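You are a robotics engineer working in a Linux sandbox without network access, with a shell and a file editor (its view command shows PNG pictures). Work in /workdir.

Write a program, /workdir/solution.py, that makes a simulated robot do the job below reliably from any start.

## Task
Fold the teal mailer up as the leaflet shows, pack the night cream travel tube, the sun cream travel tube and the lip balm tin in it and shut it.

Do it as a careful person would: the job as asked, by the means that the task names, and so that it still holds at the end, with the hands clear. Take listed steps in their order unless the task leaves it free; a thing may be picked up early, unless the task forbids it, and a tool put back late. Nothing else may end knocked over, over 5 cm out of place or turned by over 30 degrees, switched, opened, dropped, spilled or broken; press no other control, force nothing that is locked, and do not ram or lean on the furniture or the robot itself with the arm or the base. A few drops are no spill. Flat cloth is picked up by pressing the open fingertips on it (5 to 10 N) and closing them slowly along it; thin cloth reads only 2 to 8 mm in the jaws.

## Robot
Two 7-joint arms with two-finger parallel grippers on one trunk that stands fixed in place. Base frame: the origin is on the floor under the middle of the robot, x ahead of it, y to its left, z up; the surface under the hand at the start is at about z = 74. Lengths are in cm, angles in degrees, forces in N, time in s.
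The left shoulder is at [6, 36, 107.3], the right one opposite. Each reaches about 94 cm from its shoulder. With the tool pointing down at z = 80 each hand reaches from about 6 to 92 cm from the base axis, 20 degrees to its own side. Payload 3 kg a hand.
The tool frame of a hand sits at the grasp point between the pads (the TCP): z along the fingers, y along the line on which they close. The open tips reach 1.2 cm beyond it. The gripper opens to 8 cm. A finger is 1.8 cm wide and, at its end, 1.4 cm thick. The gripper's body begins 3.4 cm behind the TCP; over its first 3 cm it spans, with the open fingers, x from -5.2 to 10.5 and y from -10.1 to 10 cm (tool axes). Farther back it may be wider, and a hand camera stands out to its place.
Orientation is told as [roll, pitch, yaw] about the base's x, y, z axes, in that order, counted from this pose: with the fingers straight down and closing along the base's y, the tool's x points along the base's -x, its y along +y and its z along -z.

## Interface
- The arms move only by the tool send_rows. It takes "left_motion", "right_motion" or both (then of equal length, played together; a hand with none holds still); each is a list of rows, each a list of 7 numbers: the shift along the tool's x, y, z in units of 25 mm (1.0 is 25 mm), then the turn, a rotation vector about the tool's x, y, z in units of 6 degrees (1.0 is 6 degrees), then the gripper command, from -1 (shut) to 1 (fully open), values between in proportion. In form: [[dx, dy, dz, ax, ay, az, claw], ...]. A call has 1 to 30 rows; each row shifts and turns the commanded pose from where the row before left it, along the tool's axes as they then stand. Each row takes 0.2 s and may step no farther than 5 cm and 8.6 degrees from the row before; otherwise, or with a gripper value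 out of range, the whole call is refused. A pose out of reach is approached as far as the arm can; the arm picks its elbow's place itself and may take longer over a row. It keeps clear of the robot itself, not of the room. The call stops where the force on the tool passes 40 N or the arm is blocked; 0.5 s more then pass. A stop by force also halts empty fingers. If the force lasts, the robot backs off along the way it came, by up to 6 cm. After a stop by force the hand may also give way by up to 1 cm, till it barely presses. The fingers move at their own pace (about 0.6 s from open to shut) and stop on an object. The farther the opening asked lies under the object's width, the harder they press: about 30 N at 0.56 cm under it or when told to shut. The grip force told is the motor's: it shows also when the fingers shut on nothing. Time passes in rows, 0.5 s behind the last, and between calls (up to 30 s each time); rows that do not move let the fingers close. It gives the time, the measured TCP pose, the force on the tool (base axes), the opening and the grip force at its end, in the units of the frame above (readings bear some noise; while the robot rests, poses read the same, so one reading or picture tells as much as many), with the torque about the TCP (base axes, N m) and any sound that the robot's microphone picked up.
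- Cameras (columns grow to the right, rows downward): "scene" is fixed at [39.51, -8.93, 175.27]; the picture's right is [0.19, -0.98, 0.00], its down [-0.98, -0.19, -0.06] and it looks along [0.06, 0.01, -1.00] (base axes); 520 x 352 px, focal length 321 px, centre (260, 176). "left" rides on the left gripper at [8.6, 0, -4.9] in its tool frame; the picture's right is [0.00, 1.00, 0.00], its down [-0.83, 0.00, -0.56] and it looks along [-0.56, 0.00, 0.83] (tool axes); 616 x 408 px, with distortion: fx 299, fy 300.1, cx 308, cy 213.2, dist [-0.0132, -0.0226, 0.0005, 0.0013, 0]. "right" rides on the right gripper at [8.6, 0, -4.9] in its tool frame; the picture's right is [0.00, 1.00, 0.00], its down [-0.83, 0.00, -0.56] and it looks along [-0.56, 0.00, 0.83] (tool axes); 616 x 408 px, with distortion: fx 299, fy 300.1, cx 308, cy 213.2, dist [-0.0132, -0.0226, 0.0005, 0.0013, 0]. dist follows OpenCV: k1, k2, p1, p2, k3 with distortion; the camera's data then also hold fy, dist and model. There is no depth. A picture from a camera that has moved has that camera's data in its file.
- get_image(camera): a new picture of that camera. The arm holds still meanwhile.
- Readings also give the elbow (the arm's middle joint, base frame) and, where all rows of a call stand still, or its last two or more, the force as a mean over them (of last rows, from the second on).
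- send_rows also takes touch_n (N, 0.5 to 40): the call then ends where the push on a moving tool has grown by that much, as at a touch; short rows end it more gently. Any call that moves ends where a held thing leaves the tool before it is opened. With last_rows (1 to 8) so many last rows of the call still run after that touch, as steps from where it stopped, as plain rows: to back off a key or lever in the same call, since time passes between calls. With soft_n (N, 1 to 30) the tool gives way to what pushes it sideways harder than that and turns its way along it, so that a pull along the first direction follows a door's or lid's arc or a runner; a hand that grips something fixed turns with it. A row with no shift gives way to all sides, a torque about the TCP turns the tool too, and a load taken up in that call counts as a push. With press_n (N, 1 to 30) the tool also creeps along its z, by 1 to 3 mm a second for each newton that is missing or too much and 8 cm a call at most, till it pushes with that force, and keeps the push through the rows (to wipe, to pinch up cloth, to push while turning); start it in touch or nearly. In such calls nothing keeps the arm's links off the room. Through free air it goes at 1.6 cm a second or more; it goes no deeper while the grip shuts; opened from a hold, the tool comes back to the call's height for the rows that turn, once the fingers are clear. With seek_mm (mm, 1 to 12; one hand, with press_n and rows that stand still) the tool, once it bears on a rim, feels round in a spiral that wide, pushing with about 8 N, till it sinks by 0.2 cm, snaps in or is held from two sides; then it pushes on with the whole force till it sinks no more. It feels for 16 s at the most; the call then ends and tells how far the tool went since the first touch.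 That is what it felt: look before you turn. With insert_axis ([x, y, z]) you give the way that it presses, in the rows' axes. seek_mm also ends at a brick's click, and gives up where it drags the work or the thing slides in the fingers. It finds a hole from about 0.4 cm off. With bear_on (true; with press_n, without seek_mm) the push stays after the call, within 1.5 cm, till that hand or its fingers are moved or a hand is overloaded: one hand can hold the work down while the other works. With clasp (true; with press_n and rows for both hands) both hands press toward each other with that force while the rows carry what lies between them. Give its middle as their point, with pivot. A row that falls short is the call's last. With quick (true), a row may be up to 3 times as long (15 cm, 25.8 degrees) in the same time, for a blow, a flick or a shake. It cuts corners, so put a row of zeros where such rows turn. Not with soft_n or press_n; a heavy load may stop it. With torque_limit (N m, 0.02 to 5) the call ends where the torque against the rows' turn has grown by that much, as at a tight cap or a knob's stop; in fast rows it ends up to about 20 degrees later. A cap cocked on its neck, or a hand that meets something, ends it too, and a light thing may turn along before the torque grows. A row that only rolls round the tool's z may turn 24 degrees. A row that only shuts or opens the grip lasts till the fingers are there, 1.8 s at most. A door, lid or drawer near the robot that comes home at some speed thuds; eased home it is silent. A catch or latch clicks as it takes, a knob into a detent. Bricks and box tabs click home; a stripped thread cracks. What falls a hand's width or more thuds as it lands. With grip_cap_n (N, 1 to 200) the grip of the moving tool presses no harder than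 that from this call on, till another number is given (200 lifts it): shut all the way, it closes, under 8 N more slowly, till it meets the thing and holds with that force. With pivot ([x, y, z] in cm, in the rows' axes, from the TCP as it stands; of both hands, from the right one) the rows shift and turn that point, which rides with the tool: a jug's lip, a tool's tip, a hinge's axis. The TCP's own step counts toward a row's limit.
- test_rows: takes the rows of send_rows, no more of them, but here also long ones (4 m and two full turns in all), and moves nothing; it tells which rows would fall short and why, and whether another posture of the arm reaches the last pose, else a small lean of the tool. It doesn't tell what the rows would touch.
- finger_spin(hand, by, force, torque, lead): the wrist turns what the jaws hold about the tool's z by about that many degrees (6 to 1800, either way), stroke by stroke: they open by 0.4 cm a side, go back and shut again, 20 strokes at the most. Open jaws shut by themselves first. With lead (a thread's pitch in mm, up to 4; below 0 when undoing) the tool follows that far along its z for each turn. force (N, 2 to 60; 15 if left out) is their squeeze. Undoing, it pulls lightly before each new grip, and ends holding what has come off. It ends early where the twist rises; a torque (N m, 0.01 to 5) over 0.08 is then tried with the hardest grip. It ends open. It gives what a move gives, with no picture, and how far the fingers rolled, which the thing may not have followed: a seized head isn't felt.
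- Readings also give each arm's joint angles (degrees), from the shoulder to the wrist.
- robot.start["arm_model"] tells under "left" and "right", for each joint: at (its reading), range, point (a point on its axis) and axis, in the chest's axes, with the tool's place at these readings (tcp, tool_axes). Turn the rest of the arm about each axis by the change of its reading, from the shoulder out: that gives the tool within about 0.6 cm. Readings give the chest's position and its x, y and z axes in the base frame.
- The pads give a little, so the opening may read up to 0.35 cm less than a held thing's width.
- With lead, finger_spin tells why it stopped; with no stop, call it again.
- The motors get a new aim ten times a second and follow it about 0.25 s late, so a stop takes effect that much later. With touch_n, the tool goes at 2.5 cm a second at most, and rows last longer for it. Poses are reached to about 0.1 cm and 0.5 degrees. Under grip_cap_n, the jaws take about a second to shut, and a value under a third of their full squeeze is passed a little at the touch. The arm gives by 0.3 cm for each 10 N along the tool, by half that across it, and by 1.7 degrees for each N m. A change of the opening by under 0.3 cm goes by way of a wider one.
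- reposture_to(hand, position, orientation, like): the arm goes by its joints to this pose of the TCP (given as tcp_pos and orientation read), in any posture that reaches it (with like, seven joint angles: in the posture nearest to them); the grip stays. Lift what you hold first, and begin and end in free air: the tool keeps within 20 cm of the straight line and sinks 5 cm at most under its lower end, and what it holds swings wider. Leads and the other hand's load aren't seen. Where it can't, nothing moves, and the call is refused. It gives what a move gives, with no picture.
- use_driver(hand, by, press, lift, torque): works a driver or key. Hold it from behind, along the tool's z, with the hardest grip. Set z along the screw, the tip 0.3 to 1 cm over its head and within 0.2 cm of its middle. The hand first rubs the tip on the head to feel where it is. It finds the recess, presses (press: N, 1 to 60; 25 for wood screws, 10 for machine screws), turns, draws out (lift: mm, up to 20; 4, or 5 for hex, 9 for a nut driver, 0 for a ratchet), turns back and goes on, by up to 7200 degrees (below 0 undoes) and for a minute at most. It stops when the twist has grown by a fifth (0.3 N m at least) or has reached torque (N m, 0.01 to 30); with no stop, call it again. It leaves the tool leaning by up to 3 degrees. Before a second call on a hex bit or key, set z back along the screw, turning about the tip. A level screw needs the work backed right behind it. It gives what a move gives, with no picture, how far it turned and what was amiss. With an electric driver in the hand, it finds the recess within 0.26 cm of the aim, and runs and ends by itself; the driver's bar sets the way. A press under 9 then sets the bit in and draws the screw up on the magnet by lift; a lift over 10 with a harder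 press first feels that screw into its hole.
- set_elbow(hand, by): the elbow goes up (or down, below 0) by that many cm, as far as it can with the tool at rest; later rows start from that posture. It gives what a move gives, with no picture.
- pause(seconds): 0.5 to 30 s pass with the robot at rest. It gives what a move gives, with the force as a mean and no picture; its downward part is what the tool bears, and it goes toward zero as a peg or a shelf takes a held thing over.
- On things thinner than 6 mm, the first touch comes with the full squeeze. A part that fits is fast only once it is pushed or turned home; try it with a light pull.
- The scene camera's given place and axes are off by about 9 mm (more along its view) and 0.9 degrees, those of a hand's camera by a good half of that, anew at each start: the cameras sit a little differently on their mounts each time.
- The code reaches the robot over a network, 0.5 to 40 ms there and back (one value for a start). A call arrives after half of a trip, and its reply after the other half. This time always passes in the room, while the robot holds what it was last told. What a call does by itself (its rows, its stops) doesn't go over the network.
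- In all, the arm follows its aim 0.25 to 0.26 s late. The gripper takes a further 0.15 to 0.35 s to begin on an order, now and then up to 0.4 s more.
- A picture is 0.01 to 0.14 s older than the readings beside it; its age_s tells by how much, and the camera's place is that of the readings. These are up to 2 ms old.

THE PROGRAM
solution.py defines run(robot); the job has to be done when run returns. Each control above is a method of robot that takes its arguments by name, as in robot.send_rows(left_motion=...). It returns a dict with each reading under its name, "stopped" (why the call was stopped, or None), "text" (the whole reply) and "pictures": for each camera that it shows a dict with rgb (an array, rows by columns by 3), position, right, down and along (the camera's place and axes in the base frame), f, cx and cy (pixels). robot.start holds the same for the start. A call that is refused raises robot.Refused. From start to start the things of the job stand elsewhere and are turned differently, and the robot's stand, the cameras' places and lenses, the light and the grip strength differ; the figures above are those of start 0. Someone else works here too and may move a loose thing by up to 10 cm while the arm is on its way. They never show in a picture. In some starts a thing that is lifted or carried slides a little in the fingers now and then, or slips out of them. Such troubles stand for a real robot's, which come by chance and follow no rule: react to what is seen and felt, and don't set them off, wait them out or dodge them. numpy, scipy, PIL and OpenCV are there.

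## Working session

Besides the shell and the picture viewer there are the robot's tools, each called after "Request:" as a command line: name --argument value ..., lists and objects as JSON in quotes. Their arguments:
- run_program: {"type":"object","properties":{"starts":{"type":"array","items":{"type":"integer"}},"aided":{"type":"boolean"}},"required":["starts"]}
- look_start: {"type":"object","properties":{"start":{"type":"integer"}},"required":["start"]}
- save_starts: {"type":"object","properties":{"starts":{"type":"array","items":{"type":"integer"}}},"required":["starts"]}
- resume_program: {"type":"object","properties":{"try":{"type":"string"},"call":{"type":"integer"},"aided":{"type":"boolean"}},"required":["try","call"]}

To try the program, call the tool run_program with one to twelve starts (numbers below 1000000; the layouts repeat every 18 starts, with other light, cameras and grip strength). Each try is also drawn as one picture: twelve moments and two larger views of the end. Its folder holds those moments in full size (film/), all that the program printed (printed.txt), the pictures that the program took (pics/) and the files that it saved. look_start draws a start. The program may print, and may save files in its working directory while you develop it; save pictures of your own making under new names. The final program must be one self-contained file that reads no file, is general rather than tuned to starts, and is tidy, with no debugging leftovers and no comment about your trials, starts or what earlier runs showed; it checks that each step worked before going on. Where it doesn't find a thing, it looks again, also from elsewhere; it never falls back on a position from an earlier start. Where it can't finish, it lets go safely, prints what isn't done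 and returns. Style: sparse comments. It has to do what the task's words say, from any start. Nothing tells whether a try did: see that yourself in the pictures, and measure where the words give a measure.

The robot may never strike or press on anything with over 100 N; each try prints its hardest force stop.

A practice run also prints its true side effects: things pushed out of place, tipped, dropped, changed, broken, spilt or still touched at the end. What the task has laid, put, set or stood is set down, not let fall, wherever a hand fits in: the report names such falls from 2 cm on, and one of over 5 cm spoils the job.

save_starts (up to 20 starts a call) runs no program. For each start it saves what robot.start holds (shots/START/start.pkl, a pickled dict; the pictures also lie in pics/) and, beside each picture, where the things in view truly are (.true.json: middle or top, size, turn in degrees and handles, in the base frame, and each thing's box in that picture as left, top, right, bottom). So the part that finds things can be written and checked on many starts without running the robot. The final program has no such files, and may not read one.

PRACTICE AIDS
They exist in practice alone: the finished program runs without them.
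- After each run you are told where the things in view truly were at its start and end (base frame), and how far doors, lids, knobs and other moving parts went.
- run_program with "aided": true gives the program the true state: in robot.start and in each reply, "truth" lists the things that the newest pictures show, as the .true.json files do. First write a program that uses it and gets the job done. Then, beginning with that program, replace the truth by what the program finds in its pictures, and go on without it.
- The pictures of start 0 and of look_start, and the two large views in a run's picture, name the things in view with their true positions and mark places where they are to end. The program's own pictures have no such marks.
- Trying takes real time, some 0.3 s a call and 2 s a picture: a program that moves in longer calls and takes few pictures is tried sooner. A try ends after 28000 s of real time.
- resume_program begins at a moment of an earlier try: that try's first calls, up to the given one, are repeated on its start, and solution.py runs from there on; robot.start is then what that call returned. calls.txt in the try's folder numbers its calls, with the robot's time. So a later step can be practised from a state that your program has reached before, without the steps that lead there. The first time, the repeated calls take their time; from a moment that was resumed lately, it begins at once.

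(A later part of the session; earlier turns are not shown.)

```bash
cd /workdir && cat src/10_core.py src/20_model.py src/30_vision.py
```

```text
"""Folds the mailer, packs the three items into it and shuts it. Lengths in cm, angles in degrees."""
import cv2
import numpy as np
from scipy.ndimage import map_coordinates
from scipy.optimize import nnls
from scipy.spatial.transform import Rotation

X, Y, Z = np.eye(3)
DOWN = np.diag([-1.0, 1.0, -1.0])
SIDE = {'left': 1, 'right': -1}
OTHER = {'left': 'right', 'right': 'left'}

# Points of the finger ends in the tool frame; the camera is on the side of TRAIL.
TIP = np.array([0, 0, 1.23])
LEAD = np.array([-0.88, 0, 1.23])
TRAIL = np.array([0.88, 0, 1.23])
CAMERA_AT = np.array([8.6, 0, -4.9])
CAMERA_AXES = np.array([[0, -.827, -.562], [1, 0, 0], [0, -.562, .827]])


class Trouble(Exception):
    pass


def vec(*a):
    return np.array(a, float)


def norm(a):
    return float(np.linalg.norm(a))


def unit(a):
    return np.asarray(a, float) / norm(a)


def cos(a):
    return np.cos(np.radians(a))


def sin(a):
    return np.sin(np.radians(a))


def wrap(a):
    return (a + 180) % 360 - 180


def heading(d):
    return float(np.degrees(np.arctan2(d[1], d[0])))


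def level(a):
    return vec(cos(a), sin(a), 0)


def from_rotvec(v):
    return cv2.Rodrigues(np.radians(np.asarray(v, float)))[0]


def rot(axis, deg):
    return from_rotvec(unit(axis) * deg)


def rotvec(R):
    return np.degrees(Rotation.from_matrix(R).as_rotvec())


def lean(out, deg=0, roll=0):
    """Tool axes: camera towards out, wrist leaning that way by deg and sideways by roll."""
    out = unit(out)
    return rot(np.cross(Z, out), deg) @ np.column_stack([out, np.cross(out, Z), -Z]) @ rot(X, roll)


def split(R, hand):
    """A tool orientation as its yaw, within the range of that wrist, and its tilt."""
    axis = np.cross(Z, -R[:, 2])
    tilt = np.zeros(3) if norm(axis) < 1e-9 else unit(axis) * np.degrees(np.arctan2(norm(axis), -R[2, 2]))
    middle = -76 * SIDE[hand]
    return np.r_[middle + wrap(heading(-from_rotvec(-tilt) @ R[:, 0]) - middle), tilt]


def join(q):
    return from_rotvec(q[1:]) @ rot(Z, q[0]) @ DOWN


class Frame:
    """A level frame; that of the mailer also holds the angles of its creases."""

    def __init__(self, origin, yaw, angles=None):
        self.origin, self.yaw, self.R = np.array(origin, float), float(wrap(yaw)), rot(Z, yaw)
        self.angles = angles or {}

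    def world(self, p):
        return self.origin + np.asarray(p, float) @ self.R.T

    def local(self, p):
        return (np.asarray(p, float) - self.origin) @ self.R

    def put(self, p, R, width=None, point=TIP):
        """The tool pose that brings a point of the tool to p."""
        R = self.R @ R
        return self.world(p) - R @ point, R, width

    def turned(self, about, deg):
        return Frame(about + rot(Z, deg) @ (self.origin - about), self.yaw + deg, self.angles)

    def moved(self, shift):
        return Frame(self.origin + shift, self.yaw, self.angles)

    def bent(self, angles):
        return Frame(self.origin, self.yaw, {**self.angles, **angles})


class Hands:
    def __init__(self, robot):
        self.robot, self.read = robot, dict(robot.start)
        self.aim = {h: self.pose(h) for h in SIDE}
        self.grip = {h: self.width(h) for h in SIDE}

    def pose(self, h):
        R = Rotation.from_euler('xyz', self.read[h + '_orientation'], degrees=True).as_matrix()
        return vec(*self.read[h + '_tcp_pos']), R @ DOWN

    def point(self, h, point=TIP):
        p, R = self.pose(h)
        return p + R @ point

    def force(self, h):
        return vec(*self.read[h + '_ft_force'])

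    def width(self, h):
        return self.read[h + '_gripper_width']

    def call(self, name, **args):
        reply = getattr(self.robot, name)(**args)
        self.read.update(reply)
        return reply

    def plan(self, ways, step, turn):
        """Cuts the ways between poses into steps of one row each."""
        now = {h: (self.aim[h][0], split(self.aim[h][1], h), self.grip[h]) for h in ways}
        steps = {h: [] for h in ways}
        for goals in zip(*ways.values()):
            new = {h: (np.array(p, float), split(R, h), now[h][2] if w is None else w) for h, (p, R, w) in zip(ways, goals)}
            n = max(max(norm(new[h][0] - now[h][0]) / step, norm(new[h][1] - now[h][1]) / turn) for h in ways)
            n = max(1, int(np.ceil(n - 1e-6)))
            for h in ways:
                (p0, q0, _), (p1, q1, w) = now[h], new[h]
                steps[h] += [(p0 + (p1 - p0) * t, join(q0 + (q1 - q0) * t), w) for t in np.arange(1, n + 1) / n]
            now = new
        return steps

    def rows(self, h, steps):
        rows, (p0, R0) = [], self.aim[h]
        for p, R, w in steps:
            rows.append([*map(float, R0.T @ (p - p0) / 2.5), *map(float, rotvec(R0.T @ R) / 6), float(np.clip(w / 4 - 1, -1, 1))])
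            p0, R0 = p, R
        return rows

    def move(self, ways, step=3.0, turn=7.0, **options):
        """Plays poses (position, axes, opening) with one hand or both; False if the robot stopped."""
        steps = self.plan(ways, step, turn)
        for i in range(0, len(next(iter(steps.values()))), 30):
            part = {h: steps[h][i:i + 30] for h in ways}
            reply = self.call('send_rows', **{h + '_motion': self.rows(h, part[h]) for h in ways}, **options)
            for h in ways:
                self.aim[h], self.grip[h] = part[h][-1][:2], part[h][-1][2]
                if reply['stopped'] or 'press_n' in options or norm(self.pose(h)[0] - self.aim[h][0]) > 1.5:
                    self.aim[h] = self.pose(h)
            if reply['stopped']:
                return False
        return True

    def go(self, h, *poses, **options):
        return self.move({h: poses}, **options)

    def stay(self, hands, rows, width=None, **options):
        hands = [hands] if isinstance(hands, str) else hands
        return self.move({h: [(*self.aim[h], width)] * rows for h in hands}, **options)

    def press(self, h, force, rows=7):
        """Presses straight down; the push stays until the hand is moved."""
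        return self.stay(h, rows, press_n=force, insert_axis=[*map(float, -self.aim[h][1][2])])

    def away(self, shifts, **options):
        """Moves hands off what they touch."""
        done = self.move({h: [(self.aim[h][0] + d, self.aim[h][1], None)] for h, d in shifts.items()}, **options)
        for h in shifts:
            self.aim[h] = self.pose(h)
        return done


def mirrored(half):
    return half + [(-x, y) for x, y in half[::-1]]


def side_panels(s):
    def part(parent, hinge, outline):
        return parent, (s * hinge, 0), s * X, [(s * x, y) for x, y in outline]

    ear = [(9, 5.9), (14.2, 5.9), (14.2, 9.25), (12, 10.9), (9, 10.9)]
    return {('front ear', s): part('front', 9, [(x, -y) for x, y in ear]),
            ('back ear', s): part('back', 9, ear),
            ('outer', s): part('base', 9.33, [(9.33, -5.8), (14.82, -5.8), (14.82, 5.8), (9.33, 5.8)]),
            ('top', s): part(('outer', s), 14.82, [(14.82, -5.4), (15.5, -5.4), (15.5, 5.4), (14.82, 5.4)]),
            ('inner', s): part(('top', s), 15.5, [(15.5, -5.3), (20.8, -5.05), (20.8, 5.05), (15.5, 5.3)]),
            ('wing', s): part('lid', 8.2, [(8.2, 11.45), (10.2, 12.45), (11.6, 13.95), (12.7, 15.85), (12.7, 19.75), (8.2, 21.45)])}


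# The flat blank: x to the right, y towards the lid. Each panel: parent, point on its crease, way out from it, outline.
PANELS = {
    'base': (None, None, None, mirrored([(9.33, -5.65), (9.33, 5.65)])),
    'front': ('base', (0, -5.65), -Y, mirrored([(.01, -10), (.8, -10.35), (1.1, -11.1), (9, -11.1), (9, -5.65)])),
    'back': ('base', (0, 5.65), Y, mirrored([(9, 5.65), (9, 11.15)])),
    'lid': ('back', (0, 11.15), Y, mirrored([(8.2, 11.15), (8.2, 22.1)])),
    'tuck': ('lid', (0, 22.1), Y, mirrored([(7.7, 22.1), (7.7, 25.4), (7.2, 26.5), (6.1, 27)])),
    **side_panels(1), **side_panels(-1)}


def folded(angles):
    """For each panel, the turn and shift that take it from the flat blank to its folded place."""
    places = {}
    for name, (parent, crease, out, _) in PANELS.items():
        R, t = places.get(parent, (np.eye(3), np.zeros(3)))
        if angles.get(name):
            c, turn = vec(*crease, .15), from_rotvec((out[1] * angles[name], -out[0] * angles[name], 0))
            R, t = R @ turn, t + R @ (c - turn @ c)
        places[name] = R, t
    return places


class View:
    """A hand camera's picture; fix is the error of that camera's mount (turn, shift, focal scale)."""

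    def __init__(self, hand, picture, width, fix):
        self.hand, self.fix, self.data = hand, fix, picture
        self.rgb = cv2.GaussianBlur(np.asarray(picture['rgb'], np.float32), (0, 0), .7)
        self.size = self.rgb.shape[1::-1]
        self.axes = np.column_stack([picture[k] for k in ('right', 'down', 'along')])
        self.free = np.zeros(self.rgb.shape[:2], np.uint8)
        self.free[4:-4, 4:-4] = 1
        for s in (1, -1):
            finger = [(x, s * (width / 2 + y), z) for x in (-1.5, 1.5) for y, z in ((-.5, 1.7), (2, 1.7), (3.4, -1.5), (3.4, -3), (-.5, -3))]
            self.paint(self.free, cv2.convexHull(np.float32(self.lens((np.array(finger) - CAMERA_AT) @ CAMERA_AXES))), 0)
        r, g, b = self.rgb.transpose(2, 0, 1)
        self.teal = ((g - r > .1 * (g + r) + 2) & (b - r > .04 * (b + r))).astype(np.uint8)
        self.solid = filled(self.teal)
        self.gap = distance(1 - self.solid) - distance(self.solid) + self.solid - .5

    @staticmethod
    def paint(image, outline, value):
        cv2.fillPoly(image, [np.int32(np.clip(outline, -2000, 2000).reshape(-1, 2) * 16)], value, shift=4)

    def pose(self):
        return self.data['position'] + self.axes @ self.fix[3:6], self.axes @ from_rotvec(self.fix[:3])

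    def lens(self, q):
        d = self.data
        x, y = (np.clip(q[..., i] / np.maximum(q[..., 2], 1e-3), -1.4, 1.4) for i in (0, 1))
        k1, k2, p1, p2, k3 = d.get('dist', np.zeros(5))
        rr = np.minimum(x * x + y * y, 2)
        k = (1 + rr * (k1 + rr * (k2 + rr * k3))) * (1 + self.fix[6] / 100)
        return np.stack([d['cx'] + d['f'] * (x * k + 2 * p1 * x * y + p2 * (rr + 2 * x * x)),
                         d['cy'] + d.get('fy', d['f']) * (y * k + 2 * p2 * x * y + p1 * (rr + 2 * y * y))], -1) - .5

    def project(self, points):
        at, axes = self.pose()
        return self.lens((points - at) @ axes)

    @staticmethod
    def sample(image, pixels):
        return map_coordinates(image, [pixels[..., 1], pixels[..., 0]], np.float32, order=1)

    def from_above(self, points):
        """The colours at a grid of points, and which of them are in view."""
        pixels = np.float32(self.project(points))
        return cv2.remap(self.rgb, pixels, None, cv2.INTER_LINEAR), cv2.remap(self.free, pixels, None, cv2.INTER_NEAREST) > 0


def distance(mask):
    return cv2.distanceTransform(np.uint8(mask), cv2.DIST_L2, cv2.DIST_MASK_PRECISE)


def disc(size):
    return cv2.getStructuringElement(cv2.MORPH_ELLIPSE, (size, size))


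def filled(mask):
    mask = cv2.morphologyEx(mask, cv2.MORPH_CLOSE, disc(5))
    return cv2.drawContours(mask, cv2.findContours(mask, cv2.RETR_EXTERNAL, cv2.CHAIN_APPROX_SIMPLE)[0], -1, 1, -1)


def along_outline(outline, step=.6):
    corners = np.array(outline + outline[:1], float)
    return np.vstack([a + (b - a) * (np.arange(n)[:, None] + .5) / n
                      for a, b in zip(corners, corners[1:]) for n in [int(norm(b - a) / step) + 1]])


def inside_outline(outline, step=2.2):
    corners = np.float32(outline)
    spans = [np.arange(a + ((b - a) % step) / 2, b, step) for a, b in zip(corners.min(0), corners.max(0))]
    return np.array([(x, y) for x in spans[0] for y in spans[1] if cv2.pointPolygonTest(corners, (float(x), float(y)), False) >= 0]).reshape(-1, 2)


CORNERS = {name: np.array(panel[3], float) for name, panel in PANELS.items()}
BORDERS = {name: along_outline(panel[3]) for name, panel in PANELS.items()}
FACES = {name: inside_outline(panel[3]) for name, panel in PANELS.items()}


def spots(box, which, eye=None):
    """Points of the panels in the base frame; with eye, on the faces that are turned to it."""
    out = []
    for name, (R, t) in folded(box.angles).items():
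        R, t = box.R @ R, box.world(t)
        z = .15 if eye is None else .3 * (R[:, 2] @ (eye - t) > 0)
        out.append(which[name] @ R[:, :2].T + z * R[:, 2] + t)
    return out


def drawn(view, box):
    panels = spots(box, CORNERS, view.pose()[0])
    pixels, image = view.project(np.vstack(panels)), np.zeros_like(view.free)
    for outline in np.split(pixels, np.cumsum([len(p) for p in panels])[:-1]):
        view.paint(image, outline, 1)
    return filled(image)


def mismatch(views, box, scale=None):
    """The share of the mailer's outline area on which pictures and model disagree."""
    wrong = area = 0
    for view in views:
        model = drawn(view, box)
        near = cv2.dilate(model, np.ones((61, 61))) if scale is None else 1
        wrong += np.minimum(abs(view.gap[((model ^ view.solid) & view.free & near) > 0]) / 3, 1).sum()
        area += (model & view.free).sum()
    return wrong / (scale or max(area, 1))


def search(views, box, reach, turns, step):
    """The place within reach where most of the model falls on teal."""
    grid = np.arange(-reach, reach + .01, step)
    shifts = np.array([(x, y, 0) for x in grid for y in grid])
    best = (-np.inf, box)
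    for turn in turns:
        turned = box.turned(box.origin, turn)
        points, score = np.vstack(spots(turned, FACES))[None] + shifts[:, None], 0
        for view in views:
            pixels = np.clip(view.project(points), 0, np.subtract(view.size, 1)).astype(int)
            score = score + np.where(view.free, view.solid, .6)[pixels[..., 1], pixels[..., 0]].mean(1)
        score = score - 2e-4 * np.linalg.norm(shifts, axis=1) - 2e-5 * abs(turn)
        best = max(best, (score.max(), turned.moved(shifts[score.argmax()])), key=lambda b: b[0])
    return best[1]


def scan(views, box, names):
    """Tries each crease through its whole range."""
    for name in names:
        now = box.angles.get(name, 0)
        tries = [box.bent({name: a}) for a in [now, *range(-15, 125, 15)]]
        box = min(tries, key=lambda b: mismatch(views, b, 1) + .6 * abs(b.angles[name] - now))
    return box


def refine(views, box, names=(), fixes=(), widths=(8, 5, 3, 2, 1.2, .8, .8, .8), height=0):
    """Lays the model's outline on the pictures'; fixes are camera errors to be found along with it."""
    start = np.r_[box.origin, box.yaw, [box.angles.get(n, 0) for n in names], np.ravel(fixes)]
    prior = np.r_[start[:4 + len(names)], np.zeros(7 * len(fixes))]
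    spread = np.r_[20, 20, max(height, 1e-3), 30, [8] * len(names), [.6, .6, .6, .6, .6, .6, .3] * len(fixes)]

    def made(p):
        for fix, new in zip(fixes, p[4 + len(names):].reshape(-1, 7)):
            fix[:] = new
        return Frame(p[:3], p[3], {**box.angles, **dict(zip(names, p[4:]))})

    def pixels(b):
        return [v.project(np.vstack(spots(b, BORDERS, v.pose()[0]))) for v in views]

    p = start
    for width in widths:
        b = made(p)
        used = [(v.sample(distance(drawn(v, b)), uv) < 1.7) & (v.sample(v.free, uv) > .99) for v, uv in zip(views, pixels(b))]

        def misses(q):
            return np.concatenate([v.sample(v.gap, uv[u]) for v, uv, u in zip(views, pixels(made(q)), used)])

        r = misses(p)
        steps = np.minimum(spread / 8, np.r_[.1, .1, .1, .3, np.ones(len(p) - 4)])
        J = np.column_stack([(misses(p + d) - r) / d.sum() for d in np.diag(steps)])
        w = .3 / (1 + (r / width) ** 2) ** 2
        p = p - np.linalg.solve(J.T @ (w[:, None] * J) + np.diag(spread ** -2.), J.T @ (w * r) + (p - prior) / spread ** 2)
    box = made(p)
    box.fit = float(np.mean(abs(r) < 1.5)) if len(r) > 40 else 0
    return box


def locate(views, box, names=()):
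    """The mailer's place and the angles of the named creases, starting from where it is thought to be."""
    found = refine(views, box, names)
    if found.fit < .85 or mismatch(views, found) > .01:
        coarse = search(views, search(views, box, 13.5, range(-48, 49, 8), 1.5), 1.5, range(-6, 7, 3), .5)
        for start in (found, refine(views, coarse, widths=(5, 3, 2, 1.2))):
            other = refine(views, scan(views, start, names), names)
            found = min(found, other, key=lambda b: mismatch(views, b, 1))
    found.misfit = mismatch(views, found)
    return found
```

```bash
cd /workdir && cat src/40_slide.py src/50_walls.py src/60_ears.py src/70_sides.py src/80_lid.py
```

```text
# Places on the right half of the flat blank where a finger can push: x, y, outward heading.
RIM = [(7, -11.1, -90), (14.2, -8.4, 0), (18.3, -5.17, -87), (20.8, 0, 0), (18.3, 5.17, 87), (14.2, 8.4, 0),
       (12.7, 17.8, 0), (10.9, 20.4, 69), (7.7, 24.4, 0), (4.5, 27, 90)]
RIM += [(-x, y, 180 - a) for x, y, a in RIM]
MIDDLE = vec(0, 5.5, 0)


def between(a, b, t):
    turn = a.yaw + t * wrap(b.yaw - a.yaw)
    return Frame((1 - t) * a.world(MIDDLE) + t * b.world(MIDDLE) - rot(Z, turn) @ MIDDLE, turn)


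def push_places(box, goal, edge):
    """The two rim places from which the blank is best pushed to goal, with their cost."""
    frames = [between(box, goal, t) for t in (0, .5, 1)]
    shift, spin, radius = goal.world(MIDDLE) - box.world(MIDDLE), np.radians(wrap(goal.yaw - box.yaw)), 13.5
    loads = [unit(np.r_[(shift @ f.R)[:2], radius * spin]) for f in frames]
    best = (np.inf, None)
    for left in RIM:
        for right in RIM:
            ends = np.array([f.world([[*left[:2], 0], [*right[:2], 0]]) for f in frames])
            span = norm(ends[0, 0] - ends[0, 1])
            slant = max(abs(wrap(heading(l - r) - 90)) for l, r in ends)
            if span < 22 or slant > 75 or max(edge.local(ends[..., :])[..., 0].ravel()) > 37:
                continue
            for cone in (3, 10, 17, 24, 31):
                pushes = [(vec(x, y, 0) - MIDDLE, -level(a + c)) for x, y, a in (left, right) for c in (-cone, cone)]
                A = np.array([[f[0], f[1], np.cross(p, f)[2] / radius] for p, f in pushes]).T
                fits = [nnls(A, w) for w in loads]
                if max(r for _, r in fits) < .02:
                    cost = cone + max(slant - 50, 0) + 8 * max(x.sum() for x, _ in fits) + 30 * (span < 26)
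                    best = min(best, (cost, {'left': left, 'right': right}), key=lambda b: b[0])
                    break
    return best


def push_blank(H, box, goal, places):
    def poses(t, off, z):
        f = between(box, goal, t)
        return {h: f.put(vec(x, y, z[h]) + (off + .88) * level(a), lean(level(a + flip[h])), 0) for h, (x, y, a) in places.items()}

    middle = between(box, goal, .5).yaw
    flip = {h: 0 if abs(wrap(middle + a - 90 * SIDE[h])) < 100 else 180 for h, (_, _, a) in places.items()}
    hover = {h: .4 for h in SIDE}
    high, low = poses(0, 1, {h: 9 for h in SIDE}), poses(0, 1, hover)
    H.move({h: [high[h], low[h]] for h in SIDE})
    length = max(norm(poses(1, 0, hover)[h][0] - poses(0, 0, hover)[h][0]) for h in SIDE)
    n = int(np.ceil(length / 3))
    for i, (t, off) in enumerate([(0, 1), (0, 1), (0, 0)] + [(i / n, 0) for i in range(1, n + 1)]):
        heights = {h: box.local(H.point(h))[2] for h in SIDE}
        if any(heights[h] > .22 and H.force(h)[2] > 2.5 for h in SIDE):
            break
        for h in SIDE:
            hover[h] -= (.9 if i == 0 else .4) * (heights[h] - .08 - .02 * max(H.force(h)[2] - 1, 0))
        if not H.move({h: [p] for h, p in poses(t, off, hover).items()}, step=.6 if off == 0 else .08):
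            break
    log('   pushed to', t)  #DBG
    H.away({h: 9 * Z for h in SIDE})


def place_blank(H, find, goal, edge):
    """Pushes the flat blank to goal, stroke by stroke."""
    for _ in range(12):
        box = find()
        turn = wrap(goal.yaw - box.yaw)
        miss = edge.R.T @ (goal.world(MIDDLE) - box.world(MIDDLE))
        log('blank at', box.origin, box.yaw)  #DBG
        if abs(turn) < 4 and abs(miss[0]) < .7 and abs(miss[1]) < 2:
            return box
        plans = []
        for most in (60, 45, 30, 15, 0):
            part = np.clip(turn, -most, most) if miss[0] > -5 or most <= 15 else None
            if part is not None:
                to = Frame(goal.world(MIDDLE) - rot(Z, box.yaw + part) @ MIDDLE, box.yaw + part)
                cost, places = push_places(box, to, edge)
                plans.append((cost + .6 * abs(turn - part), to, places))
        cost, to, places = min(plans, key=lambda p: p[0])
        if places is None:
            break
        push_blank(H, box, to, places)
    raise Trouble('the blank could not be brought to the table edge')


def hold(H, h, box, p, R, width, force, point=TRAIL, up=10):
    """Presses the card to the table."""
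    p = vec(*p)
    H.go(h, box.put(p + up * Z, R, width, point), box.put(p + .35 * Z, R, width, point))
    H.press(h, force)


def arc(box, out, hinge, angles, radii, leans, along=0, width=None):
    """Poses of a finger that pushes a flap up from behind."""
    angles, radii, leans = np.broadcast_arrays(angles, radii, leans)
    return [box.put(out * (hinge + r * cos(a) + .15 * sin(a)) + np.cross(Z, out) * along + Z * (.15 + r * sin(a) - .15 * cos(a)),
                    lean(out, tilt), width, LEAD) for a, r, tilt in zip(angles, radii, leans)]


def fold_front(H, box):
    hold(H, 'left', box, (0, 1.3, .3), lean(Y, 33), 8, 16)
    R = lean(-Y, 35)
    H.go('right', *[box.put(p, R, 4, LEAD) for p in ((0, -13.5, 8), (0, -13.5, -1.8), (0, -10.2, -1.8))])
    st(H, 'under', box)  #DBG
    angles = np.arange(-20, 144, 6.)
    way = arc(box, -Y, 5.65, angles, np.interp(angles, [0, 140], [4.6, 4.4]), np.interp(angles, [0, 40, 140], [35, 45, 42]))
    for i in range(0, len(way), 4):  #DBG
        H.go('right', *way[i:i + 4]); st(H, 'arc', box)  #DBG
    H.go('right', *way[:14:-2], box.put((0, -12, 7), R, 4, LEAD))
    H.away({'left': 12 * Z})


def pinch_front(H, h, box, x, R=None, depth=2.2):
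    R = lean(-SIDE[h] * X) if R is None else R
    H.go(h, box.put((x, -6.7, 10), R, 5), box.put((x, -6.7, 5.6 - depth), R, 5))
    H.go(h, box.put((x, -5.65, 5.6 - depth), R, 3), step=.5)
    H.stay(h, 4, 0)


def turn_by_front(H, h, box, goal, turn):
    pinch_front(H, h, box, 0, depth=3)
    st(H, 'pinched', box)  #DBG
    grip = box.local(H.aim[h][0]), box.R.T @ H.aim[h][1]
    frames = [Frame(box.origin + (goal.origin - box.origin) * t, box.yaw + turn * t) for t in np.linspace(0, 1, 31)]
    H.go(h, *[f.put(grip[0] + .25 * Z, grip[1], 0, 0 * Z) for f in frames], goal.put(*grip, 0, 0 * Z))
    st(H, 'turned', goal)  #DBG
    release_front(H, h, goal)


def release_front(H, h, box):
    """Lets the wall spring back before the fingers open, so that it does not shove the blank."""
    p, R = H.aim[h]
    crease, back = box.world((0, -5.65, .15)), rot(box.R @ X, 16)
    H.go(h, (crease + back @ (p - crease), back @ R, 0), turn=4)
    H.stay(h, 3, 4)
    H.away({h: back @ Z * 10})


def fold_back(H, box):
    hold(H, 'left', box, (14.8, -1.5, .3), lean(X, 33), 3.5, 14, up=14)
    H.go('right', *[box.put(p, lean(Y, tilt), 0, LEAD) for p, tilt in (((4.5, 28.3, 6), 10), ((4.5, 28.3, -2.2), 20), ((4.5, 25.9, -2.2), 33))])
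    st(H, 'under', box)  #DBG
    angles = np.arange(-4, 145, 4.)
    way = arc(box, Y, 5.65, angles, np.interp(angles, [0, 25, 85, 125], [20.2, 20, 19.5, 12]),
              np.interp(angles, [0, 40, 85, 105, 140], [33, 33, 55, 50, 30]), along=-4.5)
    for i in range(0, len(way), 5):  #DBG
        H.go('right', *way[i:i + 5]); st(H, 'arc', box)  #DBG
    H.go('right', *way[:15:-2], box.put((4.5, 20, 17), lean(Y, 30), 0, LEAD))
    H.away({'left': box.R @ vec(4, 0, 12)})


def back_ear_way(box, s):
    """The outer finger of the open hand sweeps the ear round while the hand swings clear of the lid."""
    way = []
    #            x     y    z  swing lean roll
    for x, y, z, swing, tilt, roll in ((14.0, 9.6, 9, 0, 30, 10), (13.1, 9.3, 2.3, 0, 30, 10), (13.1, 5.6, 2.3, 5, 28, 10),
                                       (12.6, 4.1, 2.4, 25, 24, 10), (11.5, 3.1, 2.5, 50, 14, 10), (9.9, 2.8, 2.6, 75, 6, 8),
                                       (8.2, 3.0, 2.7, 90, 4, 5), (6.1, 3.8, 2.7, 90, 4, 0),
                                       (9.5, 3, 3, 90, 4, 0), (10, 2.5, 9, 90, 4, 0)):
        R = lean(vec(s * cos(swing), -sin(swing), 0), tilt, -s * roll)
        way.append(box.put((s * x, y, z), R, 4, vec(0, -2 * s, 1.23)))
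    return way


def front_ear_way(box, s):
    R, way = lean(s * X), []
    for e in range(0, 151, 15):
        push = vec(-s * sin(e), cos(e), 0)
        way.append(vec(9 * s, -5.65, 2.9) + 3.4 * vec(s * cos(e), sin(e), 0) - push * (.15 + .9 * abs(sin(e)) + 1.5 * abs(cos(e))))
    start, end = way[0] - 1.8 * Y, vec(11.8 * s, -2.4, 2.9)
    return [box.put(p, R, 0) for p in [start + 7 * Z, start, *way, way[7], end, end + 7 * Z]]


def hold_front(H, h, box, x, tilt=25, force=10):
    pinch_front(H, h, box, x, lean(-SIDE[h] * X, tilt), depth=2.6)
    H.press(h, force, 6)


def across(box, s, x, y, z, tilt, width, edge):
    """Fingers closing across a side wall; the point is edge inwards of the middle between their tips."""
    return box.put((s * x, y, z), lean(-Y, 0, -s * tilt), width, vec(0, s * edge, 1.23))


def swung(box, pose, crease, deg):
    """A pose turned about the front or back crease."""
    c, R = box.world((0, crease, .15)), rot(box.R @ X, deg)
    return c + R @ (pose[0] - c), R @ pose[1], None


def raise_way(box, s, angles):
    return [across(box, s, 9.33 + 10.8 * cos(a) + .15 * sin(a), np.interp(a, [20, 70], [-3.1, -1.5]), .15 + 10.8 * sin(a) - .15 * cos(a),
                   np.interp(a, [8, 30], [25, 35]), 0, 1.4) for a in angles]


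def roll_way(box, s):
    over = [across(box, s, 9.2 + r * cos(a) + .2 * sin(a), -1.5, 5.95 + r * sin(a) - .2 * cos(a), tilt, w, w / 2 + 1.4)
            for a, r, tilt, w in ((105, 4.7, 35, 0), (120, 4.6, 32, 2), (135, 4.6, 28, 4), (150, 4.6, 22, 4))]
    down = [across(box, s, x, -1.5, z, tilt, 4, -2) for x, z, tilt in ((10.0, 5.6, 17), (9.7, 4.6, 12), (9.6, 3.6, 6), (9.8, 1.8, 0))]
    return over + down


def brace_pose(box, s, y, z, roll=0, x=8.6):
    """A level hand at the end of the box; the point is the lower corner of the pad that is nearer the lid."""
    return box.put((s * x, y, z), lean(-s * X, -82) @ rot(Z, roll * s), 6.8, vec(-.9, 3.4 * s, 1.23))


def lift_side(H, h, box, s):
    """The holder tips the box back so that a finger gets under the side."""
    holder = OTHER[h]
    H.away({holder: .35 * Z})
    flat = H.aim[holder]
    H.go(holder, *[swung(box, flat, 5.65, -a) for a in (7, 14, 21)])
    H.go(h, *[across(box, s, x, -3.1, z, tilt, 0, 1.4) for x, z, tilt in ((23, 9, 25), (23, 1.6, 25), (20.6, 1.6, 25), (20.2, 2, 28))])
    H.go(holder, *[swung(box, flat, 5.65, -a) for a in (14, 7, 0)])
    H.press(holder, 10, 5)
    H.go(h, *raise_way(box, s, (16, 24, 32, 45, 60, 75, 90)), step=1.5)


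def roll_side(H, h, box, s):
    H.go(h, *roll_way(box, s), step=1)
    H.go(h, across(box, s, 9, -1.5, 1.7, 0, 0, 0), step=.5)
    H.stay(h, 4, 0)
    st(H, 'pinched', box)  #DBG
    H.stay(h, 3, 2)
    H.press(h, 12)
    st(H, 'seated', box)  #DBG
    H.stay(h, 2, 4)
    H.away({h: 9 * Z})


def lid_point(hinge, along, deep, angle):
    """A place on the lid or its wings, seen from the side; angle counts from upright."""
    return hinge + along * vec(0, -sin(angle), cos(angle)) - deep * vec(0, cos(angle), sin(angle))


def wing_pose(box, s, x, y, width, z=12.4):
    """The hand reaches in from the side; the point is the end of the pad that is nearer the front."""
    return box.put((s * x, y, z), lean(s * X, 72), width, LEAD + vec(0, width / 2 * s, 0))


def wing_way(box, s):
    sweep = [(8.2 + 3.6 * cos(w) + .15 * sin(w), 6.9 - 3.6 * sin(w) + .15 * cos(w)) for w in (0, 20, 40, 60, 80)]
    return [wing_pose(box, s, 18, 10, 3.4, 18)] + [wing_pose(box, s, x, y, 3.4) for x, y in
                                                   [(15, 10, ), (11.8, 10), *sweep, (8.3, 2.8), (7.4, 2.5), (5.4, 2.5)]]


def fold_wing(H, h, box, gap, rows):
    s = -SIDE[h]
    way = wing_way(box, s)
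    H.go(h, *way[:3])
    H.go(h, *way[3:], step=1.2)
    st(H, 'swept', box)  #DBG
    H.go(h, wing_pose(box, s, 5.4, 3.9, 2.2), step=.4)
    H.go(h, wing_pose(box, s, 5.4, 5.65 - gap / 2, gap), step=.4)
    H.stay(h, rows)
    st(H, 'pinched', box)  #DBG
    H.go(h, wing_pose(box, s, 5.4, 3.2, 3.4), step=.4)
    H.go(h, *[wing_pose(box, s, x, 2.8, 3.4) for x in (6, 13)], wing_pose(box, s, 18, 2.8, 3.4, 18), step=1.5)


def tuck_pose(box, s, hinge, lid, fold, width, back=0):
    """The hand that grips the tuck by its corner."""
    turn, R = rot(X, lid + fold), lean(s * X, 68)
    return box.put(lid_point(hinge, 10.95, 0, lid) + turn @ (vec(5.6 * s, 0, 2.1) - back * R[:, 2]), turn @ R, width)


def lid_press_pose(box, s, hinge, angle, back=0):
    """The open hand with one finger behind the back wall and the other on the lid."""
    slope = 90 - angle + np.degrees(np.arcsin((.15 - .2 * cos(angle) + 1.3 * sin(angle)) / 8))
    p = hinge + vec(s, .2, -1.3) + back * vec(0, .65, .76)
    return box.put(p, rot(X, -slope) @ lean(s * X, 12), 8, TIP - vec(0, 4 * s, 0))


def tuck_push_pose(box, hinge, angle, fold, radius, off=0):
    p = lid_point(hinge, 10.95 + radius * cos(fold) + (.15 + off) * sin(fold), radius * sin(fold) - (.15 + off) * cos(fold), angle)
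    return box.put(p, lean(-Y, np.interp(angle + fold, [110, 170], [10, 35])), 0, LEAD)
```

```bash
cd /workdir && cat dev/aid.py dev/common.py dev/off.py dev/b dev/l dev/m dev/clear.py; echo ------; cat dev/t.py; echo -----; sed -n '/^def run/,$p' dev/sol_lid.py; echo ----; cat dev/t_lid_end.py; echo; cat dev/carry.py
```

```text
# ---- development aids
np.set_printoptions(precision=2, suppress=True, linewidth=200)
N0 = 0
LOG = open('log.txt', 'w')
def log(*a): print(*a, file=LOG, flush=True)
SHORT = {'front wall':'F','back wall':'B','lid':'L','tuck flap':'T','left front ear':'lfe','right front ear':'rfe','left back ear':'lbe','right back ear':'rbe',
 'left outer wall':'lo','left wall top':'lt','left inner wall':'li','right outer wall':'ro','right wall top':'rt','right inner wall':'ri','left lid wing':'lw','right lid wing':'rw'}
def things(H):
    t = H.read.get('truth') or []
    if isinstance(t, dict): t = t.get('things', t)
    return {x['name']: x for x in t}
def true_box(H):
    m = things(H)['teal mailer']; return Frame([*m['centre'][:2], 74.0], m['yaw'])
def st(H, tag='', M=None, show=('left', 'right'), pt=TIP):
    t = things(H); out = f"[{getattr(H,'n',N0)}] {tag}"
    M = M or Frame([0, 0, 74], 0)
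    for h in show:
        out += f" {h[0]}:{np.round(M.local(H.point(h, pt)),1)} f{np.round(H.force(h)@M.R,1)} w{H.width(h):.1f}"
    if 'teal mailer' in t: m = t['teal mailer']; out += f" M{m['centre']},{m['yaw']:.1f},{m['tilt']:.0f}"
    out += ' ' + ' '.join(f"{v}={t['teal mailer '+k]['now']:.0f}" for k, v in SHORT.items() if 'teal mailer '+k in t and abs(t['teal mailer '+k]['now']) > 1.5)
    log(out)
ARM={'left': {'at': [6.18, -19.6, 7.76, 139.62, 3.01, 59.86, 12.01], 'point': [[6.0, 36.0, 0.0], [6.0, 36.0, 0.0], [-4.54, 37.14, 29.77], [3.0, 35.21, 32.51], [39.43, 27.03, 20.35], [39.43, 27.03, 20.35], [48.04, 25.2, 9.65]], 'axis': [[0.0, 0.0, -1.0], [0.1077, 0.9942, 0.0], [0.3336, -0.0361, -0.942], [0.2331, 0.9714, 0.0453], [-0.8459, 0.1796, 0.5023], [0.2076, 0.9782, -0.0001], [0.0002, 0.0, 1.0]]}, 'right': {'at': [7.69, -3.58, 4.97, 124.08, 0.36, 59.49, 12.44], 'point': [[6.0, -36.0, 0.0], [6.0, -36.0, 0.0], [4.04, -36.26, 31.54], [12.08, -34.46, 32.05], [48.46, -26.36, 19.66], [48.46, -26.36, 19.66], [57.05, -24.46, 8.96]], 'axis': [[0.0, 0.0, 1.0], [-0.1338, 0.991, 0.0], [-0.0619, -0.0084, 0.9981], [-0.219, 0.9757, -0.0054], [0.8412, 0.186, -0.5078], [-0.2159, 0.9764, 0.0], [-0.0001, 0.0, -1.0]]}}
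def spheres(H,h):
    m=ARM[h]; q=np.array(H.read[h+'_joint angles'])-m['at']; R=np.eye(3); t=np.zeros(3); P=[];A=[]
    for a,p,d in zip(np.array(m['axis']),np.array(m['point']),q):
        P.append(R@p+t+[0,0,107.3]); A.append(R@a); T=rot(a,d); R,t=R@T,t+R@(p-T@p)
    w=P[5]; inn=-SIDE[h]*A[5]; back=unit(P[3]-w); p,Rt=H.pose(h); up=-Rt[:,2]; f=p+10*up
    S=[('l5',w+7.2*inn,5.8),('l6',w-1*inn,5.2),('l6',f+10.7*up+1*up,4.8),('l6',f+14.5*up,4.5),('l7',f+4*up,4.6),('elb',P[3],7.5)]
    S+=[('fin',w+9*inn+k*back,3) for k in(6,10,14)]+[('fore',w+k*back+(3 if k<20 else 0)*inn,5.5) for k in(18,24,30)]
    S+=[('body',p+Rt@[0,y,z],2.6) for y in(-7.8,-4,0,4,7.8) for z in(-5.8,-8)]+[('blk',p+Rt@[-3.6,0,-6.5],2),('cam',p+Rt@[8.7,0,-5.6],2.3),('cam',p+Rt@[5,0,-9],1.5)]
    S+=[('fing',p+Rt@[0,s*(H.width(h)/2+.7),z],.9) for s in(1,-1) for z in(.4,-1,-2.5)]
    return S
def gap(H):
    return min((norm(a[1]-b[1])-a[2]-b[2],a[0],b[0]) for a in spheres(H,'left') for b in spheres(H,'right'))
_call = Hands.call
def call(self, name, **args):
    r = _call(self, name, **args); self.n = getattr(self, 'n', N0) + 1
    ex = [l[:300] for l in r['text'].split('\n') if name != 'get_image' and not l.startswith(('left_', 'right_', 'time_s', 'chest', 'taken', 'stops so')) and 'joints allow' not in l and l.strip()]
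    g=gap(self)
    if g[0]<2 and name!='get_image': ex.append('ARMS gap %.1f %s %s'%g)
    if ex: log(f'  ({self.n})', ' | '.join(ex))
    return r
Hands.call = call
def carry(H, name, h, to):
    t = things(H)[name]; p = vec(*t['centre'][:2], 75.6)
    y = wrap(2*(t['yaw']+90+90*SIDE[h]))/2-90*SIDE[h] if 'tube' in name else -90*SIDE[h]
    R = rot(Z, y) @ DOWN
    H.go(h, (p+[0,0,14], R, 7), (p, R, 7)); H.stay(h, 5, 0)
    q = vec(*to, 75.7); H.go(h, (p+[0,0,1.5], R, 0), (q+[0,0,1.5], R, 0), (q, R, 0)); H.stay(h, 3, 7); H.away({h: 15*Z})
def look(H, cam='right'):
    H.move({h: [(vec(50,26*s,104), lean([0,s,0],0), None)] for h,s in SIDE.items()}); H.call('get_image', camera=cam); st(H,'look',show=())
    return true_box(H)
EDGE=Frame([40.2,0,74],0)
def see(H,tag='seen',*cams):
    for c in cams: H.call('get_image',camera=c)
    H.call('get_image',camera='scene'); st(H,tag,show=())
import glob,json,pickle,time,os,sys
for f in sorted(glob.glob('/workdir/src/*.py')): exec(open(f).read())
np.set_printoptions(precision=2, suppress=True, linewidth=200)
def log(*a): print(*a)
def load(f,width=8,fix=None):
    d={k:(np.array(v) if isinstance(v,list) else v) for k,v in json.load(open(f[:-4]+'.json')).items()}; d['rgb']=cv2.imread(f)[:,:,::-1]
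    return View('left' if 'left' in f else 'right',d,width,np.zeros(7) if fix is None else fix)
def overlay(v,box=None,k=1):
    im=np.uint8(v.data['rgb'][:,:,::-1]).copy(); im[v.free==0]//=2
    im=cv2.resize(im,None,fx=k,fy=k,interpolation=cv2.INTER_CUBIC)
    if box is not None:
        for P in spots(box,CORNERS,v.pose()[0]): cv2.polylines(im,[np.int32(np.clip(((v.project(P)+.5)*k-.5),-3000,3000)*16)],True,(0,0,255),1,cv2.LINE_AA,4)
    return im[::-1,::-1]
def sheet(ims,c=3,W=1600):
    ims=list(ims)
    while len(ims)%c: ims.append(np.zeros_like(ims[0]))
    o=np.vstack([np.hstack(ims[i:i+c]) for i in range(0,len(ims),c)])
    if o.shape[1]>W: o=cv2.resize(o,None,fx=W/o.shape[1],fy=W/o.shape[1],interpolation=cv2.INTER_AREA)
    cv2.imwrite('/workdir/pics/m.png',o)
def truth(k):
    T={}
    for f in glob.glob(f'/workdir/shots/{k}/pics/*.true.json'):
        t=json.load(open(f)); t=t.get('things',t) if isinstance(t,dict) else t
        for x in t: T[x['name']]=x
    return T
#!/bin/bash
cd /workdir; cat src/*.py dev/aid.py dev/common.py ${1:-dev/t.py} > solution.py; python3 -m py_compile solution.py
#!/bin/bash
d=$(ls -dt /workdir/runs/*/ | head -1); echo $d last call: $(tail -1 $d/calls.txt); cat $d/log.txt | sed 's/np.float64//g; s/array//g; s/the force on the tool passed its limit/FORCE/; s/ (the readings are from after the stop); the commanded pose is now the measured one//; s/  */ /g; s/\[ /[/g' | sed -E "${Q:+s, [lr]([fb]e|[oti])=[0-9]+,,g}" | cut -c1-${1:-330}
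#!/usr/bin/env python3
import sys,glob,os,cv2,numpy as np
a=sys.argv[1:]
d=sorted(glob.glob('/workdir/runs/*/'),key=os.path.getmtime)[-1]
if a and a[0].startswith('r='): d=sorted(glob.glob('/workdir/runs/'+a.pop(0)[2:]+'*/'))[-1]
fs=sorted(glob.glob(d+'pics/*.png'))
fs=[f for f in fs if not os.path.basename(f).startswith('000')]
if a and a[0].startswith('c='): c=a.pop(0)[2:]; fs=[f for f in fs if c in os.path.basename(f)]
if a and a[0].startswith('f='): d2=a.pop(0)[2:]; fs=sorted(glob.glob(d+d2))
if a: fs=eval('fs['+a[0]+']') if ':' in a[0] else [fs[int(i)] for i in a[0].split(',')]
ims=[]
for f in fs:
    im=cv2.imread(f)
    if 'scene' not in f and '/pics/' in f: im=im[::-1,::-1]
    im=cv2.resize(im,(616,408)); cv2.putText(im,os.path.basename(f)[:-4],(5,400),0,.6,(0,0,255),2); ims.append(im)
n=len(ims); c=1 if n==1 else 2 if n in(2,4) else 3 if n<=9 else 4
while len(ims)%c: ims.append(np.zeros_like(ims[0]))
o=np.vstack([np.hstack(ims[i:i+c]) for i in range(0,len(ims),c)])
W=int(a[1]) if len(a)>1 else 1400
if o.shape[1]>W: o=cv2.resize(o,None,fx=W/o.shape[1],fy=W/o.shape[1],interpolation=cv2.INTER_AREA)
cv2.imwrite('/workdir/pics/m.png',o)
import glob
for f in sorted(glob.glob('/workdir/src/*.py')): exec(open(f).read())
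np.set_printoptions(precision=1, suppress=True, linewidth=200)
def _box(x0,x1,y0,y1,z0,z1,d=.3):
    g=np.stack(np.meshgrid(*[np.linspace(a,b,int(abs(b-a)/d)+2) for a,b in((x0,x1),(y0,y1),(z0,z1))]),-1).reshape(-1,3)
    return g[np.isclose(g,[x0,y0,z0]).any(1)|np.isclose(g,[x1,y1,z1]).any(1)]
def hand_parts(w):
    P={'body':_box(-3.2,3.2,-10.2,10.2,-10,-3.4),'blk':_box(-5.2,-3.2,-1.75,1.75,-9,-4.3),'cam':_box(7,10.5,-2,2,-8,-3.9),'wrist':_box(-4.5,4.5,-4.5,4.5,-20,-10,.6)}
    for s in(1,-1):
        f=_box(-.9,.9,0,1,-3.4,1.23,.15); f[:,1]=s*(w/2+f[:,1]*np.interp(f[:,2],[-3.4,-.8,1.23],[2.6,1.5,1.4])); P['f%+d'%s]=f
    return P
def clear(pose,angles,limit=1.2):
    p,R,w=pose; out=[]; pl=folded(angles)
    for hn,pts in hand_parts(w).items():
        W=pts@R.T+p
        if W[:,2].min()<limit: out.append((W[:,2].min(),hn,'table'))
        for n,(Rr,t) in pl.items():
            q=(W-t)@Rr; poly=np.array(PANELS[n][3],np.float32); m=(abs(q[:,2]-.15)<limit+.15)&(q[:,:2]>poly.min(0)-limit).all(1)&(q[:,:2]<poly.max(0)+limit).all(1)
            if not m.any(): continue
            q=q[m]; d=np.array([cv2.pointPolygonTest(poly,(float(a),float(b)),True) for a,b in q[:,:2]])
            e=np.hypot(np.maximum(-d,0),np.maximum(abs(q[:,2]-.15)-.15,0)); ins=(d>0)&(e<.08)
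            v=-d[ins].max() if ins.any() else e.min()
            if v<limit: out.append((v,hn,n))
    return ' '.join(f"{h}/{n if isinstance(n,str) else n[0]+'%+d'%n[1]}:{v:.1f}" for v,h,n in sorted(out,key=lambda o:o[0]))
BOX=Frame([0,0,0],0)
------
N0=0
def run(robot):
    import time
    H = Hands(robot); box=true_box(H); y0=np.clip(box.world(MIDDLE)[1],-8,8); t0=time.time()
    for x,y,z,swing,tilt in ((44,21,34,180,0),(55,25,30,90,0),(58,21,30,0,0),(55,22,19,90,-22),(52,30,17,90,20)):
        H.move({h:[(vec(x,y0+y*s,74+z),lean(level(s*swing),tilt),8)]*2 for h,s in SIDE.items()})
        for h in SIDE: H.call('get_image',camera=h)
        log(H.read['left_joint angles'],H.read['right_joint angles'])
    H.move({h:[(vec(50,32*s,104),lean(s*Y),8)] for h,s in SIDE.items()})
    for h in SIDE:
        R=box.R.T@lean(SIDE[h]*Y); up=H.aim[h]
        H.go(h,box.put((0,3,10),R,0),box.put((0,3,.9),R,0)); H.press(h,6,10); log(h,H.point(h),H.force(h)); H.away({h:9*Z}); H.go(h,(*up,8))
    log(things(H)); 
-----
def run(robot):
    H = Hands(robot); box=true_box(H); hinge=vec(0,5.65,5.65)
    for h,gap,rows in (('left',0,4),('right',1.2,20)):
        o=OTHER[h]
        pinch_front(H,o,box,-.5*SIDE[o],lean(-SIDE[o]*X,6),depth=2.8); H.press(o,10,6); st(H,'hold',box,[o])
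        fold_wing(H,h,box,gap,rows); see(H,'out',h)
        H.go(h,(vec(50,26*SIDE[h],104), lean([0,SIDE[h],0],0), 8))
        H.away({o:.3*Z}); H.stay(o,3,3); H.away({o:10*Z}); box=look(H,'scene'); see(H,'seen','left')
    h,s='right',1
    H.go(h,tuck_pose(box,s,hinge,0,0,5,9),tuck_pose(box,s,hinge,0,0,5)); H.stay(h,4,0); H.press(h,5,5); st(H,'tuck',box,[h])
    for l,t in ((0,26),(0,52),(2,76),(10,55),(20,42),(30,36),(40,32),(50,28)):
        H.go(h,tuck_pose(box,s,hinge,l,t,0),step=1,turn=5); st(H,'tuck',box,[h])
    see(H,'carried','left'); box=true_box(H)
    o='left'
    H.go(o,lid_press_pose(box,-s,hinge,50,9),lid_press_pose(box,-s,hinge,50,2)); H.go(o,lid_press_pose(box,-s,hinge,52),step=1); st(H,'press',box)
    H.stay(h,3,4); H.away({h:-9*H.aim[h][1][:,2]+1*Z}); see(H,'off',h)
    H.go(o,lid_press_pose(box,-s,hinge,58),step=1); st(H,'press',box)
    H.go(h,box.put((14,-14,20),lean(X,10),0),box.put((0,-14,18),lean(-Y,10),0),tuck_push_pose(box,hinge,58,35,3.5,2)); st(H,'near',box)
    for f,r in ((50,3.5),(65,3.5),(80,3.5),(95,3.3),(108,3.2)):
        H.go(h,tuck_push_pose(box,hinge,58,f,r),step=1); st(H,'push',box)
    see(H,'seen',h)
    for l,f,r in ((63,108,3),(68,106,2.6),(72,104,2.2)):
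        H.move({h:[tuck_push_pose(box,hinge,l,f,r)],o:[lid_press_pose(box,-s,hinge,l)]},step=1); st(H,'down',box)
    H.away({h:box.R@vec(0,-5,3)}); see(H,'seen',h)
    for l in (80,86,91):
        H.go(o,lid_press_pose(box,-s,hinge,l),step=.5,turn=3); st(H,'shut',box)
    H.go(o,lid_press_pose(box,-s,hinge,91,6)); look(H,'left'); H.call('pause',seconds=3); see(H)
----
N0=316
def run(robot):
    H = Hands(robot); box=Frame([55.0,.1,74],-89); hinge=vec(0,5.55,5.65); h,o,s='right','left',1; H.grip[h]=0
    log(H.read['left_joint angles'],H.read['right_joint angles'])
    H.go(h,tuck_push_pose(box,hinge,58,113,3.2),step=1); st(H,'push',box)
    for l,f,r in ((63,113,3),(68,110,2.6),(73,107,2.2)):
        H.move({h:[tuck_push_pose(box,hinge,l,f,r)],o:[lid_press_pose(box,-s,hinge,l)]},step=1); st(H,'down',box)
    H.away({h:box.R@vec(0,-5,3)}); see(H,'seen',h)
    for l in (80,86,91):
        H.go(o,lid_press_pose(box,-s,hinge,l),step=.5,turn=3); st(H,'shut',box)
    H.go(o,lid_press_pose(box,-s,hinge,91,6)); see(H); look(H,'left'); H.call('pause',seconds=10); see(H)

def carry(H, name, h, to):
    t = things(H)[name]; p = vec(*t['centre'][:2], 75.6)
    y = wrap(2*(t['yaw']+90+90*SIDE[h]))/2-90*SIDE[h] if 'tube' in name else -90*SIDE[h]
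    R = rot(Z, y) @ DOWN
    H.go(h, (p+[0,0,14], R, 7), (p, R, 7)); H.stay(h, 5, 0)
    q = vec(*to, 75.7); H.go(h, (p+[0,0,1.5], R, 0), (q+[0,0,1.5], R, 0), (q, R, 0)); H.stay(h, 3, 7); H.away({h: 15*Z})
```

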